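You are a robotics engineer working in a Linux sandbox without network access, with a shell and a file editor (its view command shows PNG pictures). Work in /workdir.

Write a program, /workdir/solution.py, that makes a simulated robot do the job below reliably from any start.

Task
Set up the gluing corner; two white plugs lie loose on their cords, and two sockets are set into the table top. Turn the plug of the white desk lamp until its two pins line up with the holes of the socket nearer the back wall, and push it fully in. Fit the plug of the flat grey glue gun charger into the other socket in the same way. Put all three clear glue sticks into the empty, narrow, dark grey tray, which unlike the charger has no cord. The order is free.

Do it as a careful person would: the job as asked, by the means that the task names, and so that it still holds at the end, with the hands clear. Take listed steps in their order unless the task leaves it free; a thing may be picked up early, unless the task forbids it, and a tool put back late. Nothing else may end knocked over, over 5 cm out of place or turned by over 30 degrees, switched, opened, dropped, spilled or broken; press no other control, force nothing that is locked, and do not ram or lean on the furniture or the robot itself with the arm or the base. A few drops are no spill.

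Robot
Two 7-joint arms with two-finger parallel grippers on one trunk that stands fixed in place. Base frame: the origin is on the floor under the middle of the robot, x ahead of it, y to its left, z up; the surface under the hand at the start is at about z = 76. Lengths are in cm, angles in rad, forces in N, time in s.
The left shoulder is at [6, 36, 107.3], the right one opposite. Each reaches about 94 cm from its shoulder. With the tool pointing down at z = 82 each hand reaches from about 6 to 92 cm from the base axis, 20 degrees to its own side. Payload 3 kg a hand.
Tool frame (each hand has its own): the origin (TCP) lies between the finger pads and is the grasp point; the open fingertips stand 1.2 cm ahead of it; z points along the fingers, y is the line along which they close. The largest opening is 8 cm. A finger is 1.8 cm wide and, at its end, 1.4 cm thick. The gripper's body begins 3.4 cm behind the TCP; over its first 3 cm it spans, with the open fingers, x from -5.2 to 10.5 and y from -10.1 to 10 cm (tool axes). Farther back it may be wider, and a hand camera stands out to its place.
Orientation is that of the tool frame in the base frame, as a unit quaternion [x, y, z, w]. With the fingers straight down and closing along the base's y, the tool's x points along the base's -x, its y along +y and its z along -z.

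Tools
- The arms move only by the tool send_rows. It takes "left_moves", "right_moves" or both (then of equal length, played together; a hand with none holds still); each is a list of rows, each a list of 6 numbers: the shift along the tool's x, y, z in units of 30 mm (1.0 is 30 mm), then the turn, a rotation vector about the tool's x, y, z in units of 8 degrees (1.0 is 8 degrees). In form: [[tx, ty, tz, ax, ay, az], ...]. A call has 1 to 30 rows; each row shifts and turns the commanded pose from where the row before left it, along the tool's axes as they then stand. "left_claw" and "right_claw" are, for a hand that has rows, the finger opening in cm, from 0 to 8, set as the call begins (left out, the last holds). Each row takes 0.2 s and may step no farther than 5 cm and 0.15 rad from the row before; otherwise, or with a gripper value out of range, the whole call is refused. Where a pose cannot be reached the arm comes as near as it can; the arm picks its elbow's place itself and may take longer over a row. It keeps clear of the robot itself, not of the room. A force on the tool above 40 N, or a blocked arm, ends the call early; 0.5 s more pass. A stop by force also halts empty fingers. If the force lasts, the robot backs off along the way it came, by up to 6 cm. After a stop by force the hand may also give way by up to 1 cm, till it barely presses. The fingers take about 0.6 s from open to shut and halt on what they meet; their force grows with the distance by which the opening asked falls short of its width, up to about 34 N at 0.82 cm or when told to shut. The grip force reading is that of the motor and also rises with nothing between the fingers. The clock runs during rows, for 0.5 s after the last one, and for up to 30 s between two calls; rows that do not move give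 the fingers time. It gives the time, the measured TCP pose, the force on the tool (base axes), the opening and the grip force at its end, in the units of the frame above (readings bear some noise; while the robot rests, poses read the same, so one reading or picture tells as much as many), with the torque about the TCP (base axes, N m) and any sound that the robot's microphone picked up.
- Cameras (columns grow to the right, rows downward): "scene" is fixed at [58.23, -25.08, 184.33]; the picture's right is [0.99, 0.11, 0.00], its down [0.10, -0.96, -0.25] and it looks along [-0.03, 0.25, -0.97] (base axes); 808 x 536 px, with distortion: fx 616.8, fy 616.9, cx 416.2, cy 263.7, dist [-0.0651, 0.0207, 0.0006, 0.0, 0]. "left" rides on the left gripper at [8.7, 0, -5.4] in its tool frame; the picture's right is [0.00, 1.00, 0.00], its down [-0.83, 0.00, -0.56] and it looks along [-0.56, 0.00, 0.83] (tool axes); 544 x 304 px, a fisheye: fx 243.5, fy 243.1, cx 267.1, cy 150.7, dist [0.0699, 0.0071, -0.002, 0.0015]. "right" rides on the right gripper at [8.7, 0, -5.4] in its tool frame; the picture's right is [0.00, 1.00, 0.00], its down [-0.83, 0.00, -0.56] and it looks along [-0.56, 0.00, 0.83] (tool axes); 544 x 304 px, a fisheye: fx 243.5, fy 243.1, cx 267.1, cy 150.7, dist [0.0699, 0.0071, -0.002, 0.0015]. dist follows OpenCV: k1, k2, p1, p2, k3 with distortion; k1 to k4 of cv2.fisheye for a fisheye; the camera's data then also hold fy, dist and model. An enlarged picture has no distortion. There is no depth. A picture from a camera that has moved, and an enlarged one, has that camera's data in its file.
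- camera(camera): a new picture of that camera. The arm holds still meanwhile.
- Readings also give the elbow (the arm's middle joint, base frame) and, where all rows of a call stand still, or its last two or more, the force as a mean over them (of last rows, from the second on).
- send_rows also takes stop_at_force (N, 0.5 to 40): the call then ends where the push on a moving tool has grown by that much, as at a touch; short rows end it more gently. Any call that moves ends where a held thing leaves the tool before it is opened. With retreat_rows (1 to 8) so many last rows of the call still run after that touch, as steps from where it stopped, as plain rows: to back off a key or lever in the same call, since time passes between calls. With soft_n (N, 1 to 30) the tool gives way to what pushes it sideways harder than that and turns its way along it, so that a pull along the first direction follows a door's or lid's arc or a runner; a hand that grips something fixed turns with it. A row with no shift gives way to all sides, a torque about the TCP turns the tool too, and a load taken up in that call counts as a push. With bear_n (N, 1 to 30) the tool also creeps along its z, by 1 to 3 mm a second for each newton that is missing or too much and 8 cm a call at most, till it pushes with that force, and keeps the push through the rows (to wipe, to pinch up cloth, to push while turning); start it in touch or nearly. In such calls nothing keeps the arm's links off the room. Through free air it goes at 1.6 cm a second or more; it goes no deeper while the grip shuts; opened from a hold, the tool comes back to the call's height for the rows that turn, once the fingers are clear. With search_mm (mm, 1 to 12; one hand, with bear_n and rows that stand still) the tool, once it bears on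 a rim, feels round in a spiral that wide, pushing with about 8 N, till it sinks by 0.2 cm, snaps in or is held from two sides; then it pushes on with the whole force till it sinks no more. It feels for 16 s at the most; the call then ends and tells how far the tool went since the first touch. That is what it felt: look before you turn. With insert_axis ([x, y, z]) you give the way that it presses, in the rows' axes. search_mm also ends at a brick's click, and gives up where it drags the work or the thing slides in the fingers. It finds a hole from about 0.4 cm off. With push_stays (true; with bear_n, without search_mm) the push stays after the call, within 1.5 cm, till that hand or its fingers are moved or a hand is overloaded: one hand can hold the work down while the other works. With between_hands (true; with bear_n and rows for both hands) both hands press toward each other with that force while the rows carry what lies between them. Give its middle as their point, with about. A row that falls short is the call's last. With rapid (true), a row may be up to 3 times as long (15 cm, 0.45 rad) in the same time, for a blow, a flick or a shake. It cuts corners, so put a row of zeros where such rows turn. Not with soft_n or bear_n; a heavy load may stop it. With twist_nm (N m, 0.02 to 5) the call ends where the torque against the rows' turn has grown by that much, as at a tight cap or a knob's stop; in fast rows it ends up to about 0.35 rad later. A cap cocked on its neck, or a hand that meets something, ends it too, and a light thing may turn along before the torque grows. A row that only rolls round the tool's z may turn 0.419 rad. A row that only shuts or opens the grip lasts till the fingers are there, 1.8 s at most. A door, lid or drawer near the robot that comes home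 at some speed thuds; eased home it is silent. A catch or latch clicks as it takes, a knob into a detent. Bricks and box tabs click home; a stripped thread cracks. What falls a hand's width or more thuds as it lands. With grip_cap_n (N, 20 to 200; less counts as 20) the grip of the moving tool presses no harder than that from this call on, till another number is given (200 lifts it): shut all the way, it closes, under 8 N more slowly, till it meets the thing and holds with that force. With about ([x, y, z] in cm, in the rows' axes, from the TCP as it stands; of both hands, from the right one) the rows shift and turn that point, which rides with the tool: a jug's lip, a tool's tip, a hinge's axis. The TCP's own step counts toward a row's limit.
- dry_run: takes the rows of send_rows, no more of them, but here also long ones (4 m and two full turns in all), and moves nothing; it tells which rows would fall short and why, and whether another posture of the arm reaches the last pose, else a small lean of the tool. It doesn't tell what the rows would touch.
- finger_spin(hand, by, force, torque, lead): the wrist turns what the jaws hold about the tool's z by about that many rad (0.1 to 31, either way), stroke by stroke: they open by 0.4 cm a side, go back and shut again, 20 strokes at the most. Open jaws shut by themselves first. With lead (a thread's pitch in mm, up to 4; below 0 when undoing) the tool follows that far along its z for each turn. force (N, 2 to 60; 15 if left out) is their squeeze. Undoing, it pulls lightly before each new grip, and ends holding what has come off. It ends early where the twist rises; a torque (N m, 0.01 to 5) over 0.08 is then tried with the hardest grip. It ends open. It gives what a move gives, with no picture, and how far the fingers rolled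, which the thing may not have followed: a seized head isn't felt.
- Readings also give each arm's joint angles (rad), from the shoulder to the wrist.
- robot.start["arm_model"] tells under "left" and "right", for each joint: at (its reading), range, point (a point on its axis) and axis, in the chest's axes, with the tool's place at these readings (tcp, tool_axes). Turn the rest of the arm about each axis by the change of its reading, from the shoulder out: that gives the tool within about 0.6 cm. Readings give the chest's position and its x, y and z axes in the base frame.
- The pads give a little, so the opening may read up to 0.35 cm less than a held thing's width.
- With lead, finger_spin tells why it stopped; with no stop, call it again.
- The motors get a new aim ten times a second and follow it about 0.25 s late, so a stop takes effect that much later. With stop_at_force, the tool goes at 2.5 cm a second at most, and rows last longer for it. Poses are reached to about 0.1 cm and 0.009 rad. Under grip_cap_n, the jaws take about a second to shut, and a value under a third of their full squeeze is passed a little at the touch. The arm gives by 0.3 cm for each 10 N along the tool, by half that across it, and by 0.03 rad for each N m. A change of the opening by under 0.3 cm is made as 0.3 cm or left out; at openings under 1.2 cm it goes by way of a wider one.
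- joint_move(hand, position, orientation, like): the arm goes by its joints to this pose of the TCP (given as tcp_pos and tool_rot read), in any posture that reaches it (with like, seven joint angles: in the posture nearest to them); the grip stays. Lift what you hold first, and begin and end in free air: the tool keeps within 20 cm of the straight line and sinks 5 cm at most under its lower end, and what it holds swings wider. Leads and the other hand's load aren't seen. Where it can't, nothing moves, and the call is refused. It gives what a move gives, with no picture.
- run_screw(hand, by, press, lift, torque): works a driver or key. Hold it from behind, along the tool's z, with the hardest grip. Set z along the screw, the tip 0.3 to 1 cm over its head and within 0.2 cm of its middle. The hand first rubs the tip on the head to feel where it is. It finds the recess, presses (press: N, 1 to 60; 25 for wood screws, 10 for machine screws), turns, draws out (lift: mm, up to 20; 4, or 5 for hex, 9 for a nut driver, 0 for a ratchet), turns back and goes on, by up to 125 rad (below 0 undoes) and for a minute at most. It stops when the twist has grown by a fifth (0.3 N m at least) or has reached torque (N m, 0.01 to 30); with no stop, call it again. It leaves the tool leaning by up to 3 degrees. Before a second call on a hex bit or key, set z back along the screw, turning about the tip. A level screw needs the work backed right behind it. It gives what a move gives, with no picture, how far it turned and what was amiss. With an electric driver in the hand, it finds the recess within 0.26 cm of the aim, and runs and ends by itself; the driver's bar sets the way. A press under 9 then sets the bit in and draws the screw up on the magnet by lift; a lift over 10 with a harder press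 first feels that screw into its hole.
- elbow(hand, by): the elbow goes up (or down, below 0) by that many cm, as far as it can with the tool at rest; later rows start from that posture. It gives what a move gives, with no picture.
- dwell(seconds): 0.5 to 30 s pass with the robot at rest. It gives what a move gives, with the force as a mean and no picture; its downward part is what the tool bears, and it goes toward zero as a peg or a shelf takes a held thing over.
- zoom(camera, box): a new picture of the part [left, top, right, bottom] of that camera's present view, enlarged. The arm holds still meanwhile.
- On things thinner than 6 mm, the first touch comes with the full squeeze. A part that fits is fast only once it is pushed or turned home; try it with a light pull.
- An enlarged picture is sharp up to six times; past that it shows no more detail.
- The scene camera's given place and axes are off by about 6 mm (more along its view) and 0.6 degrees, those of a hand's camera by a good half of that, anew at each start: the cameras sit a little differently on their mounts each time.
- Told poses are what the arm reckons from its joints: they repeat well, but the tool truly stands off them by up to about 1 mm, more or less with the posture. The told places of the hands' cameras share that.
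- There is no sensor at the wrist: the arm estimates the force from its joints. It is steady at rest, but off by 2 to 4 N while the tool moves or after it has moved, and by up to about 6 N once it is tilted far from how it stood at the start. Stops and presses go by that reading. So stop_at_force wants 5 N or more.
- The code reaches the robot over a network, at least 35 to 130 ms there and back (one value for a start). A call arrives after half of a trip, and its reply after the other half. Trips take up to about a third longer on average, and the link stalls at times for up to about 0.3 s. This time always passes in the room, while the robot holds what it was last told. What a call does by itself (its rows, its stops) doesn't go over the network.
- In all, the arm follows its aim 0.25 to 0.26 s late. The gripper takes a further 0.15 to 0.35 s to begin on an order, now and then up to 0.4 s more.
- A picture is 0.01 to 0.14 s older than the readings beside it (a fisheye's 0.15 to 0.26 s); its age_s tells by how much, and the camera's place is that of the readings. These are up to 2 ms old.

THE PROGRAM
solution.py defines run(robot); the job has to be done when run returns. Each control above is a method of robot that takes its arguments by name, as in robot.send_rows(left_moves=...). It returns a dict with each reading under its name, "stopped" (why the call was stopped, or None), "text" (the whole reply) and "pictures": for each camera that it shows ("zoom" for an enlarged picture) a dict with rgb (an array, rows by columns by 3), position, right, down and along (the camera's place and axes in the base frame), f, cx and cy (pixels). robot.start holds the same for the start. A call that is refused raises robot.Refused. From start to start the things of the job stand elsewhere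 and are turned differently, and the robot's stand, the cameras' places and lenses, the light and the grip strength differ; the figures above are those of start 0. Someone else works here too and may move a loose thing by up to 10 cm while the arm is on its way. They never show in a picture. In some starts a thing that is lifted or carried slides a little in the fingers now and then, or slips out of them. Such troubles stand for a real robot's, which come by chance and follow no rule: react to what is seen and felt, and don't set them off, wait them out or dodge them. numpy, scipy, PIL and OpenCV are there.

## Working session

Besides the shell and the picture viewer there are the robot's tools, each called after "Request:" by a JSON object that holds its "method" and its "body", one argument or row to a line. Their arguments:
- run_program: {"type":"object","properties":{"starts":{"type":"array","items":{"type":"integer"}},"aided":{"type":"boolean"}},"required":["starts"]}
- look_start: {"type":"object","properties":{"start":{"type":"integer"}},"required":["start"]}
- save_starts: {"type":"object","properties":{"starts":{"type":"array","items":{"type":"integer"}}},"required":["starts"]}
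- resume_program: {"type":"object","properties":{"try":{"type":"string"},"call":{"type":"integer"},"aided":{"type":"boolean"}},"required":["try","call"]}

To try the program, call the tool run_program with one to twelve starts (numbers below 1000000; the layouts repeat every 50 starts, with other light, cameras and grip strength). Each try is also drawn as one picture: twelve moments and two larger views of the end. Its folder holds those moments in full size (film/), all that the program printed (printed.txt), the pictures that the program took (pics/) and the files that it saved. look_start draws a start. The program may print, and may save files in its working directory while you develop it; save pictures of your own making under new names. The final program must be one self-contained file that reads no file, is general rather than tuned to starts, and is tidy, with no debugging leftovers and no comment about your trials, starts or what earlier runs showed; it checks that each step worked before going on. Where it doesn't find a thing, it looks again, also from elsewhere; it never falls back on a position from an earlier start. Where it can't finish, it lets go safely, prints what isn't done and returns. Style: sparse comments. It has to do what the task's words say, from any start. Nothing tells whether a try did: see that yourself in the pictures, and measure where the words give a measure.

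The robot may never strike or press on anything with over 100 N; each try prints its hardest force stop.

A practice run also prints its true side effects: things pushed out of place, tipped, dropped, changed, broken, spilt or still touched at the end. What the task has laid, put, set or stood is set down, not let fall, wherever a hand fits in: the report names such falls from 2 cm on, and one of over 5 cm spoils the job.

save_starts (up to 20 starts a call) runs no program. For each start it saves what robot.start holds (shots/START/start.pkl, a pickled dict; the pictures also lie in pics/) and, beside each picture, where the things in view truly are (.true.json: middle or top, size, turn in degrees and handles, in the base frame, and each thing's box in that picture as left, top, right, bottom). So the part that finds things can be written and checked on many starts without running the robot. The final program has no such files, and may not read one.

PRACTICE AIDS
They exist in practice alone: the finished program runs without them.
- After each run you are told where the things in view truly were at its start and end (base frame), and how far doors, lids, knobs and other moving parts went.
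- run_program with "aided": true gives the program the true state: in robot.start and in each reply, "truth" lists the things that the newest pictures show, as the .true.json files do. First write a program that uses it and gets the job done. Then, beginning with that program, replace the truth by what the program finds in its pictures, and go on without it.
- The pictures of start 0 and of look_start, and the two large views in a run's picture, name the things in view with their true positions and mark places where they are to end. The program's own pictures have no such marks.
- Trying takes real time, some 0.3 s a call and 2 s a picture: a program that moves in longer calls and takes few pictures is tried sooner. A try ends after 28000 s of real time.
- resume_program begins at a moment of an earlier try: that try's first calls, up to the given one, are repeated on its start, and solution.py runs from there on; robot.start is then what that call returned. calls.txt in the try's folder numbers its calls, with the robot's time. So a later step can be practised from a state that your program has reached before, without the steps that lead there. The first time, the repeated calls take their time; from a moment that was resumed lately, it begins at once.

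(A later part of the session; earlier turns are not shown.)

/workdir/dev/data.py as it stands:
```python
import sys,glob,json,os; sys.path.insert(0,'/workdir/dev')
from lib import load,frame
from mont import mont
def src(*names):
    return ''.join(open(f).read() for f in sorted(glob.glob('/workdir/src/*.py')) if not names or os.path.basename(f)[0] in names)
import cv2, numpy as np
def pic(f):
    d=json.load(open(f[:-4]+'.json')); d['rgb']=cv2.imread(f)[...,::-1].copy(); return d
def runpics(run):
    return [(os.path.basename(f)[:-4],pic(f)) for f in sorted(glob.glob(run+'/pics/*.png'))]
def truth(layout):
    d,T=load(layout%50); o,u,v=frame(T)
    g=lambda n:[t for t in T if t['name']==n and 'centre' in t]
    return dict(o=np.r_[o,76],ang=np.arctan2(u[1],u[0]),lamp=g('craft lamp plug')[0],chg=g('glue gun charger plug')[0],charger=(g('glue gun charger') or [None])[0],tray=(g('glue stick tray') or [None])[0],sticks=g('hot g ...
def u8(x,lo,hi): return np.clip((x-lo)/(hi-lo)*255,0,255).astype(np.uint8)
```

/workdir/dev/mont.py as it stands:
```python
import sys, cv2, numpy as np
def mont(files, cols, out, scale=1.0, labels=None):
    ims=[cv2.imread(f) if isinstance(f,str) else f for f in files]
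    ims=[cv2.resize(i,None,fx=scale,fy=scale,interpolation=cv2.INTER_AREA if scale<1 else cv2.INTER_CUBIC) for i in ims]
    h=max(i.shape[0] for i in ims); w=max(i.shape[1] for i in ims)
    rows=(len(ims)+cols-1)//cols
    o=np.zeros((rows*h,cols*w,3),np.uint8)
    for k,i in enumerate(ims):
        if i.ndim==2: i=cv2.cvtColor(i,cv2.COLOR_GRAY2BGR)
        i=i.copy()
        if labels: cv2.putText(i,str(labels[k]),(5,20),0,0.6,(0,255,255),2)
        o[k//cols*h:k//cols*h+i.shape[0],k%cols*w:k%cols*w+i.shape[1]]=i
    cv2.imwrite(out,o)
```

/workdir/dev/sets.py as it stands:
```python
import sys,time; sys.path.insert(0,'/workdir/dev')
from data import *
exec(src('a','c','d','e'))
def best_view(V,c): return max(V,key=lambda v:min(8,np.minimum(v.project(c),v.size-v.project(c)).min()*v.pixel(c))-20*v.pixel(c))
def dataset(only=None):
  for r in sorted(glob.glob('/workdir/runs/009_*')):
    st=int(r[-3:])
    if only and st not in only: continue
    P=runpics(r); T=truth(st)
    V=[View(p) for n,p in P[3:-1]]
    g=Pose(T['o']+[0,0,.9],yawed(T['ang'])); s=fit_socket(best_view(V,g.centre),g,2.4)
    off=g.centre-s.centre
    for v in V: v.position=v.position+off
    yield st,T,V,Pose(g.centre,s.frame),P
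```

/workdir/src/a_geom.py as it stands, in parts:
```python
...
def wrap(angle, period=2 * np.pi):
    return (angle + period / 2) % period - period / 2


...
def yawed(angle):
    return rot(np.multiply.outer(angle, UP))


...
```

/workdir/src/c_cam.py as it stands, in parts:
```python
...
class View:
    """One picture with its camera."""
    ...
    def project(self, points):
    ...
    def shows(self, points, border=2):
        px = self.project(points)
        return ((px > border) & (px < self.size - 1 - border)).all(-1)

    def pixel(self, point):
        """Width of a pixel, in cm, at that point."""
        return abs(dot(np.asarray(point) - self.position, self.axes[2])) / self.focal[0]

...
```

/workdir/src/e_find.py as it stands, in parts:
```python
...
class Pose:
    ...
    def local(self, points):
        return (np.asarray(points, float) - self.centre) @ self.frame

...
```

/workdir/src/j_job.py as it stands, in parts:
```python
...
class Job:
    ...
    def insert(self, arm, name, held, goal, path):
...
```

Request:
{"method": "resume_program", "body": {
  "try": "010_start13",
  "call": 82,
  "aided": true
}}

```text
start 13: the program ran to its end; ended at 144 s after 23 calls; force stops 0; side effects: gun dock plug is still touched; picture: runs/011_start13/film.png
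truly, at the start (base frame, cm): glue gun charger plug middle [48.8, -25.4, 78.1], turned 39.0 degrees; socket middle [73.3, -28.3, 75.8], turned -95.0 degrees; craft lamp plug middle [79.1, -14.6, 78.1], turned 114.0 degrees; socket middle [92.7, -30.1, 75.8], turned -95.0 degrees; hot glue stick middle [28.2, 9.6, 76.3], turned -121.0 degrees; glue stick tray top [46.7, -2.3, 76.2], turned 23.0 degrees; hot glue stick middle [42.2, -17.6, 76.3], turned 115.0 degrees; hot glue stick middle [28.4, -7.5, 76.3], turned -93.0 degrees; glue stick tray middle [46.7, -2.3, 76.9], turned 23.0 degrees; silicone glue mat middle [60.9, 15.6, 76.1], turned -93.0 degrees; glue gun charger middle [62.0, -9.2, 77.0], turned -95.0 degrees; glue gun charger cord middle [56.9, -23.3, 77.6]; polishing cloth middle [67.6, -64.1, 88.3], its own corners [[56.1, -49.9, 88.3], [53.4, -74.7, 88.3], [78.4, -77.7, 88.3], [81.1, -52.9, 88.4]], 100% lying open; cordless glue gun middle [42.3, 38.6, 82.4], turned -95.0 degrees
truly, at the end (base frame, cm): glue gun charger plug middle [73.3, -28.4, 78.7], turned -95.0 degrees; socket middle [73.3, -28.3, 75.8], turned -95.0 degrees; craft lamp plug middle [92.7, -30.1, 77.2], turned 85.0 degrees; socket middle [92.7, -30.1, 75.8], turned -95.0 degrees; hot glue stick middle [28.2, 9.6, 76.3], turned -121.0 degrees; glue stick tray top [46.7, -2.3, 76.2], turned 23.0 degrees; hot glue stick middle [42.2, -17.6, 76.3], turned 115.0 degrees; hot glue stick middle [28.4, -7.5, 76.3], turned -93.0 degrees; glue gun charger cord middle [69.6, -27.6, 78.2]; glue gun charger middle [64.9, -15.4, 77.1], turned -68.0 degrees; craft lamp cord middle [94.1, -23.1, 77.4]; cordless glue gun middle [42.3, 38.6, 82.4], turned -95.0 degrees; lamp key middle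 [87.4, -4.8, 78.0], slid to -0.0 (shut 0.0, open 0.2); craft lamp middle [92.2, -5.1, 95.9], turned -94.0 degrees; silver spray paint middle [89.1, -52.9, 95.8], turned -95.0 degrees; polishing cloth middle [67.6, -64.1, 88.3], its own corners [[56.1, -49.9, 88.3], [53.4, -74.7, 88.3], [78.4, -77.7, 88.3], [81.1, -52.9, 88.4]], 100% lying open
truly, parts that move: lamp key slides from 0 (shut) to 2 (open) mm: -0 at the start, -0 to -0 on the way, -0 at the end; tweezers leg turns from 0 (shut) to 4 (open) degrees: -0 at the start, -0 to -0 on the way, -0 at the end
e False [([73.3, -28.3, 77.6], 0)]
[0, 0, -0.1] [73.66, -28.37, 78.7] [-1.79, 1.31, 36.91] [-0.16, 0.34, -0.01] 3.6 None False [([73.3, -28.3, 77.6], 0)]
[0, 0, -0.1] [73.66, -28.38, 78.7] [-2.29, 1.32, 38.88] [-0.17, 0.35, 0.0] 3.6 None False [([73.3, -28.3, 77.6], 0)]
cam None None None None None False [([73.3, -28.3, 77.6], 0)]
[0, 0, 1.0] [73.66, -28.37, 78.7] [4.76, 1.17, 19.47] [-0.13, 0.1, 0.0] 3.6 None False [([73.3, -28.3, 77.6], 0)]
[0, 0, 0] [73.65, -28.35, 78.93] [0.27, 1.73, -0.31] [-0.21, 0.06, -0.05] 4.81 None False [([73.3, -28.3, 77.8], 0)]
[0, 0, 3] [73.46, -28.41, 80.66] [-0.93, 0.71, -1.7] [-0.02, -0.09, -0.01] 4.81 None False [([73.3, -28.3, 77.8], 0)]
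cam None None None None None False [([73.3, -28.3, 77.8], 0)]
[0, 0, 0] [73.46, -28.4, 80.67] [-0.71, 0.18, -2.19] [0.08, -0.1, -0.01] 3.51 None False [([73.3, -28.4, 77.8], 0)]
[0, 0, -3] [73.44, -28.39, 80.62] None [-0.04, -0.05, -0.02] 3.51 stopped in row 3 (right hand): the force on the tool changed by as much as was asked; the commanded pose now lies on the row's line, as far along as the tool got False [([73.3, -28.4, 77.7], 0)]
[0, 0, -0.2] [73.44, -28.39, 80.62] [-0.78, 0.66, -0.04] [-0.02, -0.04, -0.01] 3.51 None False [([73.3, -28.4, 77.7], 0)]
[0, 0, -0.2] [73.44, -28.39, 80.62] [-2.39, 0.61, 5.62] [-0.04, 0.05, 0.0] 3.51 None False [([73.3, -28.4, 77.7], 0)]
[0, 0, -0.2] [73.45, -28.39, 80.62] [-3.67, 0.63, 9.55] [-0.04, 0.12, -0.01] 3.51 None False [([73.3, -28.4, 77.7], 0)]
[0, 0, -0.2] [73.45, -28.39, 80.59] [-4.93, 0.34, 11.97] [-0.02, 0.11, -0.03] 3.51 None False [([73.3, -28.4, 77.7], 0)]
[0, 0, -0.2] [73.43, -28.39, 80.53] [-5.96, 0.3, 15.27] [-0.01, 0.13, 0.0] 3.51 None False [([73.3, -28.4, 77.6], 1)]
[0, 0, -0.2] [73.45, -28.38, 80.49] [-7.46, 0.13, 20.43] [-0.01, 0.18, 0.0] 3.51 None False [([73.3, -28.4, 77.6], 1)]
[0, 0, -0.2] [73.46, -28.38, 80.48] [-8.67, 0.15, 23.22] [-0.02, 0.2, -0.02] 3.51 None False [([73.3, -28.4, 77.6], 1)]
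[0, 0, -0.2] [73.47, -28.38, 80.48] [-9.96, 0.26, 27.02] [-0.04, 0.21, -0.02] 3.51 None False [([73.3, -28.4, 77.6], 1)]
[0, 0, -0.2] [73.53, -28.39, 80.46] [-11.79, 0.23, 31.0] [-0.07, 0.21, -0.08] 3.51 None False [([73.3, -28.4, 77.6], 1)]
[0, 0, -0.2] [73.53, -28.39, 80.45] [-13.41, 0.31, 34.9] [-0.08, 0.23, -0.13] 3.51 None False [([73.3, -28.4, 77.6], 1)]
[0, 0, 3] [73.48, -28.39, 81.59] [1.11, 1.21, -3.33] [-0.14, 0.1, -0.13] 3.51 None False [([73.3, -28.4, 78.7], 1)]
cam None None None None None False [([73.3, -28.4, 78.7], 1)]
```

```bash
cd /workdir && cat > dev/crop.py <<'EOF'
import sys; sys.path.insert(0,'/workdir/dev')
from data import *
exec(src('a','c'))
def crop(run,pid,p,r,size=500):
    f=glob.glob(f'/workdir/runs/{run}*/pics/{pid:03d}_*.png')[0]; v=View(pic(f))
    px=v.project(np.array(p,float)); h=r/v.pixel(np.array(p,float))
    M=np.array([[size/2/h,0,size/2-px[0]*size/2/h],[0,size/2/h,size/2-px[1]*size/2/h]])
    im=cv2.warpAffine(v.rgb[...,::-1].copy(),M,(size,size),flags=cv2.INTER_CUBIC)
    return v.shows(np.array(p,float)),im
if __name__=='__main__':
    run=sys.argv[1]; p=[float(x) for x in sys.argv[2].split(',')]; r=float(sys.argv[3])
    ims=[(i,*crop(run,int(i),p,r)) for i in sys.argv[4:]]
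    ims=[x for x in ims if x[1]]
    mont([x[2] for x in ims],3,'/workdir/dev/a.png',1,[x[0] for x in ims])
EOF
python3 dev/crop.py 010_start13 73.3,-28.3,77.5 6 106 107 108 109 110 111 112 115 143 158
```

```text
(no output)
```

View /workdir/dev/a.png

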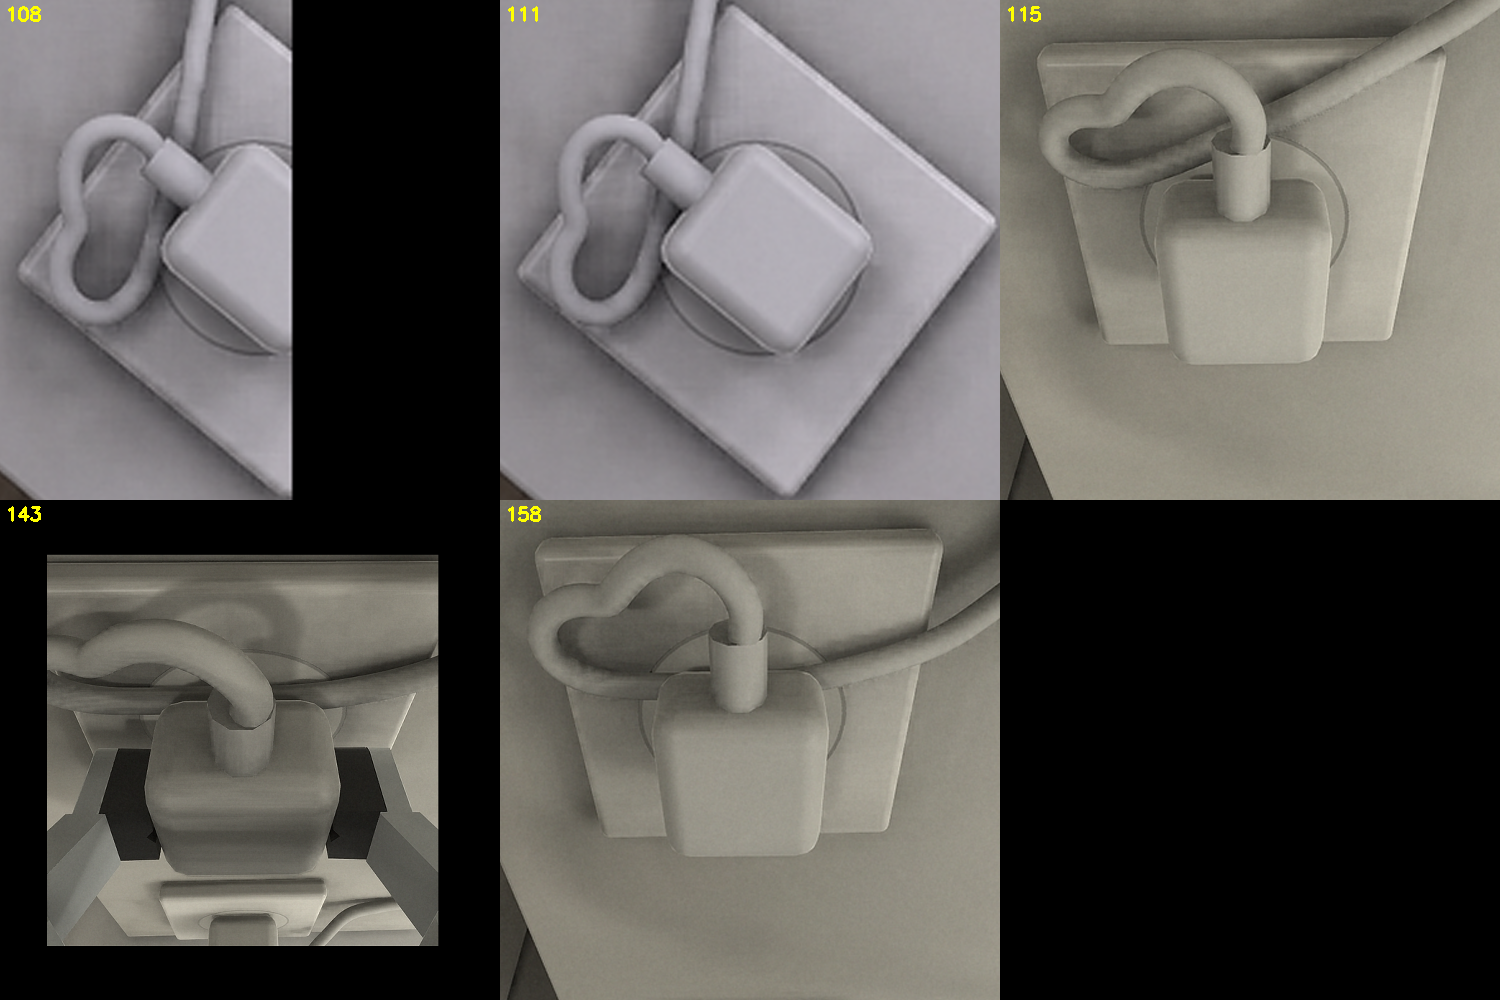

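```bash
cd /workdir && cat dev/t_plan.py dev/t_scene.py
```

```text
import sys; sys.path.insert(0,'/workdir/dev')
from data import *
import time
exec(src('a','b','c','d','e','f','g','h'))
class FR:
    def __init__(s,d): s.start=d
def room(table):
    lamp=Pose(table.world([-3,25,-.9]),table.frame)
    return [Block(table,(8.5,-100,-5),(30,100,100)),Block(table,(-37,-100,-50),(10,-14.5,12)),Block(table,(-8,-50,0),(9,-19,40)),
      Block(lamp,(-8,-8,0),(8,8,3.2),8),Block(lamp,(-2.5,-2.5,0),(2.5,2.5,42),2.5),Block(lamp,(-11,-2,33),(2,32,45)),
      Block(table,(-14,37,0),(8,70,13)),Block(table,(-60,56,0),(-53,73,13))]+[Block(table,(u-4.2,-4.2,-1),(u+4.2,4.2,0)) for u in (0,-19.5)]
for i in map(int,sys.argv[1:]) if len(sys.argv)>1 else range(50):
    T=truth(i); rig=Rig(FR(T['start'])); table=Pose(T['o']+[0,0,.9],yawed(T['ang']))
    P={k:Pose(np.r_[T[k]['centre'][:2],79.05],yawed(np.radians(T[k]['yaw']))) for k in ('lamp','chg')}
    out=[]; t=time.time()
    for k,o,u in (('lamp','chg',0),('chg','lamp',-19.5)):
        B=room(table)+[Block(P[o],-PLUG_HALF-[0,1.3,2],PLUG_HALF)]
        if T['charger']: B.append(Block(Pose(T['charger']['centre'],yawed(np.radians(T['charger']['yaw']))),-CHARGER_HALF,CHARGER_HALF))
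        goals=Choices([(table.world([u,0,1.225]),table.frame@yawed(a),0) for a in (np.pi/2,-np.pi/2)])
        pl=plan_move(rig.arms,B,PLUG,P[k],goals)
        out.append('NONE' if not pl else '%s %.1f pitch %d off %.1f turn %d'%(pl.arm.name[0],pl.cost,np.degrees(np.arcsin(pl.grasp.frame[2,0])),pl.grasp.centre[1],np.degrees(wrap(bearing(pl.goal.frame[:,0])-bearing(P[k].frame[:,0])))))
    print(i,' | '.join(out),'%.0fs'%(time.time()-t))
import sys,re; sys.path.insert(0,'/workdir/dev')
from sets import *
exec(src('f','g','h','i'))
def note(*a): print('    ',re.sub(r'(\.\d\d)\d+',r'\1',re.sub(r'np.float\d+|[()]','',' '.join(map(str,a)))))
for st,T,V,table,P in dataset():
    t=time.time(); S=Scene(table); print(st)
    S.read_furniture(V); S.read_plugs(V,None,{})
    print('    lamp',table.local(S.devices['lamp'].centre).round(1),S.devices['lamp'].score.round(2),np.degrees(bearing(S.devices['lamp'].frame[:,0])-T['ang']).round(),'outlet',table.local(S.outlet('lamp')).round(1),'err',[norm(S.plugs[a].centre-T[b]['centre']).round(1) for a,b in (('lamp','lamp'),('charger','chg'))],'%.0fs'%(time.time()-t))
```

```bash
cd /workdir && cat > dev/t_wind.py <<'EOF'
import sys; sys.path.insert(0,'/workdir/dev')
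from data import *
exec(src('a','c','d','e'))
ims=[]
for L in range(50):
    T=truth(L); tb=Pose(T['o']+[0,0,.9],yawed(T['ang']))
    f=lambda t: None if t is None else (tb.local(t['centre'])[:2].round().astype(int).tolist(), round(t['centre'][2]-76,1), int(wrap(t['yaw']-np.degrees(T['ang']),360)), t.get('tilt'))
    print(L, 'far',T['o'][:2].round().tolist(), 'lampplug',f(T['lamp']),'chgplug',f(T['chg']),'charger',f(T['charger']))
EOF
python3 dev/t_wind.py
```

```text
0 far [94.0, -20.0] lampplug ([-21, 20], 1.8, -160, 36) chgplug ([-30, -3], 2.1, 163, 1) charger ([-32, 18], 1.0, -90, 0)
1 far [94.0, -36.0] lampplug ([-7, 10], 2.1, -136, 9) chgplug ([-47, 2], 2.1, 31, 12) charger ([-29, 13], 1.0, -147, 0)
2 far [91.0, -24.0] lampplug ([0, 8], 2.1, -151, 1) chgplug ([-11, -4], 2.1, 101, 1) charger None
3 far [82.0, -47.0] lampplug ([-25, 18], 2.1, 98, 2) chgplug ([-40, 16], 2.1, 174, 14) charger ([-22, 8], 1.6, 146, 5)
4 far [96.0, -26.0] lampplug ([-8, 3], 2.1, 34, 2) chgplug ([-14, 13], 2.1, -110, 9) charger ([-38, 14], 1.0, -16, 0)
5 far [94.0, -16.0] lampplug ([-8, 4], 2.0, -103, 25) chgplug ([-26, 20], 2.1, 166, 8) charger None
6 far [90.0, -40.0] lampplug ([-8, 3], 1.8, -178, 34) chgplug ([-23, 10], 2.1, 64, 2) charger None
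7 far [91.0, -38.0] lampplug ([-8, 0], 2.1, -160, 0) chgplug ([-19, 21], 2.1, 41, 4) charger None
8 far [88.0, -44.0] lampplug ([3, 8], 2.1, -96, 0) chgplug ([-19, -6], 2.1, 172, 3) charger None
9 far [89.0, -44.0] lampplug ([2, 9], 2.1, 162, 0) chgplug ([-53, 5], 2.1, -107, 12) charger ([-42, -4], 1.0, 145, 0)
10 far [96.0, -25.0] lampplug ([-19, 24], 2.1, 31, 1) chgplug ([-49, 9], 2.1, 168, 8) charger ([-36, 24], 1.0, -160, 0)
11 far [88.0, -47.0] lampplug ([0, 13], 2.1, 154, 7) chgplug ([-17, 16], 2.1, 104, 4) charger ([-10, -3], 1.1, 101, 1)
12 far [96.0, -24.0] lampplug ([-5, 13], 2.1, -53, 1) chgplug ([-39, -5], 2.1, -19, 8) charger ([-31, 7], 1.0, -123, 0)
13 far [93.0, -30.0] lampplug ([-15, 14], 2.1, 119, 0) chgplug ([-44, 1], 2.1, 44, 6) charger ([-32, 18], 1.0, -89, 0)
14 far [94.0, -22.0] lampplug ([-21, 17], 1.8, -25, 36) chgplug ([-33, 8], 2.1, 158, 1) charger ([-32, 18], 1.0, -89, 0)
15 far [80.0, -52.0] lampplug ([-23, 16], 2.1, 20, 3) chgplug ([-14, 8], 2.1, -84, 0) charger ([-33, 18], 1.0, -90, 0)
16 far [90.0, -36.0] lampplug ([-19, 14], 2.0, -81, 23) chgplug ([-39, 5], 2.1, -4, 0) charger ([-28, 18], 1.0, -123, 0)
17 far [90.0, -31.0] lampplug ([-25, 16], 2.1, 101, 2) chgplug ([-44, -1], 2.1, -71, 17) charger ([-35, 14], 1.2, -123, 1)
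18 far [87.0, -38.0] lampplug ([-24, 16], 2.1, 84, 0) chgplug ([-10, 8], 2.1, -164, 1) charger ([-28, 7], 1.0, 11, 0)
19 far [84.0, -45.0] lampplug ([-9, 7], 2.1, -29, 4) chgplug ([-21, 15], 2.1, -40, 7) charger ([-41, 18], 1.0, -50, 0)
20 far [95.0, -24.0] lampplug ([-8, 3], 2.1, -156, 10) chgplug ([-20, 7], 2.1, 28, 2) charger None
21 far [92.0, -21.0] lampplug ([-19, 17], 2.1, -170, 11) chgplug ([-11, -5], 2.1, -172, 1) charger ([-29, 10], 1.0, -33, 0)
22 far [91.0, -31.0] lampplug ([-11, 6], 2.1, 148, 1) chgplug ([-41, 6], 2.1, 67, 1) charger ([-32, 18], 1.0, -90, 0)
23 far [88.0, -34.0] lampplug ([-12, 7], 2.1, -162, 6) chgplug ([-42, 11], 2.1, 60, 0) charger ([-33, 18], 1.0, -89, 0)
24 far [83.0, -46.0] lampplug ([-20, 21], 2.1, -41, 0) chgplug ([-30, 7], 2.1, 51, 1) charger ([-33, 18], 1.0, -90, 0)
25 far [93.0, -30.0] lampplug ([-5, 11], 2.1, -124, 0) chgplug ([-25, 17], 2.1, -101, 6) charger ([-33, 18], 1.0, -89, 0)
26 far [88.0, -36.0] lampplug ([-6, 11], 2.1, -85, 3) chgplug ([-14, 0], 2.1, -167, 4) charger None
27 far [94.0, -34.0] lampplug ([-15, 10], 2.1, 112, 0) chgplug ([-12, -6], 2.1, 54, 5) charger ([-19, -21], 13.4, 58, 3)
28 far [90.0, -47.0] lampplug ([-17, 24], 2.1, 17, 0) chgplug ([-51, 15], 2.1, -106, 13) charger ([-50, 0], 1.0, 100, 0)
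29 far [96.0, -22.0] lampplug ([-7, 12], 2.1, -14, 1) chgplug ([-17, 6], 2.1, -78, 0) charger ([-32, 18], 1.0, -89, 0)
30 far [94.0, -21.0] lampplug ([-9, 12], 2.1, -21, 0) chgplug ([-36, -6], 2.1, 153, 1) charger ([-32, 18], 1.0, -90, 0)
31 far [94.0, -29.0] lampplug ([-17, 29], 2.1, 57, 2) chgplug ([-45, 1], 2.1, 144, 1) charger ([-32, 18], 1.0, -89, 0)
32 far [93.0, -16.0] lampplug ([4, 10], 2.1, -66, 2) chgplug ([-9, 6], 2.1, 57, 1) charger ([-21, 14], 1.0, -34, 0)
33 far [94.0, -34.0] lampplug ([-19, 25], 2.1, -22, 3) chgplug ([-42, -2], 2.1, -43, 6) charger ([-35, 10], 1.0, -123, 0)
34 far [92.0, -41.0] lampplug ([-19, 7], 2.1, -156, 15) chgplug ([-39, -1], 2.1, 147, 0) charger ([-32, 18], 1.0, -89, 0)
35 far [82.0, -47.0] lampplug ([0, 11], 2.1, -11, 0) chgplug ([-47, -2], 2.1, -55, 4) charger ([-32, 0], 1.0, -168, 0)
36 far [90.0, -26.0] lampplug ([-13, 3], 2.1, -95, 15) chgplug ([-16, 16], 2.1, -117, 0) charger ([-32, 18], 1.0, -90, 0)
37 far [88.0, -38.0] lampplug ([-8, 2], 2.1, -67, 11) chgplug ([-19, 15], 2.1, -122, 7) charger ([-42, 12], 1.0, -3, 0)
38 far [90.0, -38.0] lampplug ([-22, 22], 2.1, 75, 2) chgplug ([-19, 15], 2.1, 135, 1) charger None
39 far [92.0, -24.0] lampplug ([-9, -1], 2.2, -120, 38) chgplug ([-18, 20], 2.1, 99, 0) charger None
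40 far [95.0, -21.0] lampplug ([-15, 7], 2.1, -129, 10) chgplug ([-44, -1], 2.1, -143, 11) charger ([-34, 18], 1.0, -147, 0)
41 far [83.0, -46.0] lampplug ([-8, 4], 2.1, -86, 11) chgplug ([-54, -5], 2.1, -177, 2) charger ([-37, 1], 1.0, -168, 0)
42 far [94.0, -22.0] lampplug ([-18, 21], 2.1, 80, 1) chgplug ([-21, 8], 2.1, -39, 12) charger ([-39, 18], 1.0, -57, 0)
43 far [95.0, -26.0] lampplug ([-17, 13], 2.1, 5, 1) chgplug ([-12, 7], 2.1, 21, 0) charger ([-15, 21], 1.0, -78, 0)
44 far [88.0, -47.0] lampplug ([-1, 12], 2.1, -166, 1) chgplug ([-38, 8], 2.1, -168, 4) charger ([-41, 26], 2.3, -110, 10)
45 far [82.0, -54.0] lampplug ([3, 13], 2.1, -21, 1) chgplug ([-11, 1], 2.1, 70, 4) charger ([-26, 11], 1.0, -34, 0)
46 far [96.0, -27.0] lampplug ([-12, 7], 2.1, 165, 0) chgplug ([-38, -5], 2.1, -122, 12) charger ([-33, 16], 1.0, -131, 0)
47 far [91.0, -32.0] lampplug ([-7, 12], 2.1, -9, 1) chgplug ([-23, 10], 2.1, 35, 10) charger ([-33, 18], 1.0, -89, 0)
48 far [92.0, -30.0] lampplug ([-13, -7], 2.1, 85, 2) chgplug ([-12, 3], 1.9, 47, 29) charger None
49 far [95.0, -17.0] lampplug ([-17, 22], 2.0, -86, 24) chgplug ([-24, 8], 2.1, 171, 1) charger ([-32, 18], 1.0, -89, 0)
```

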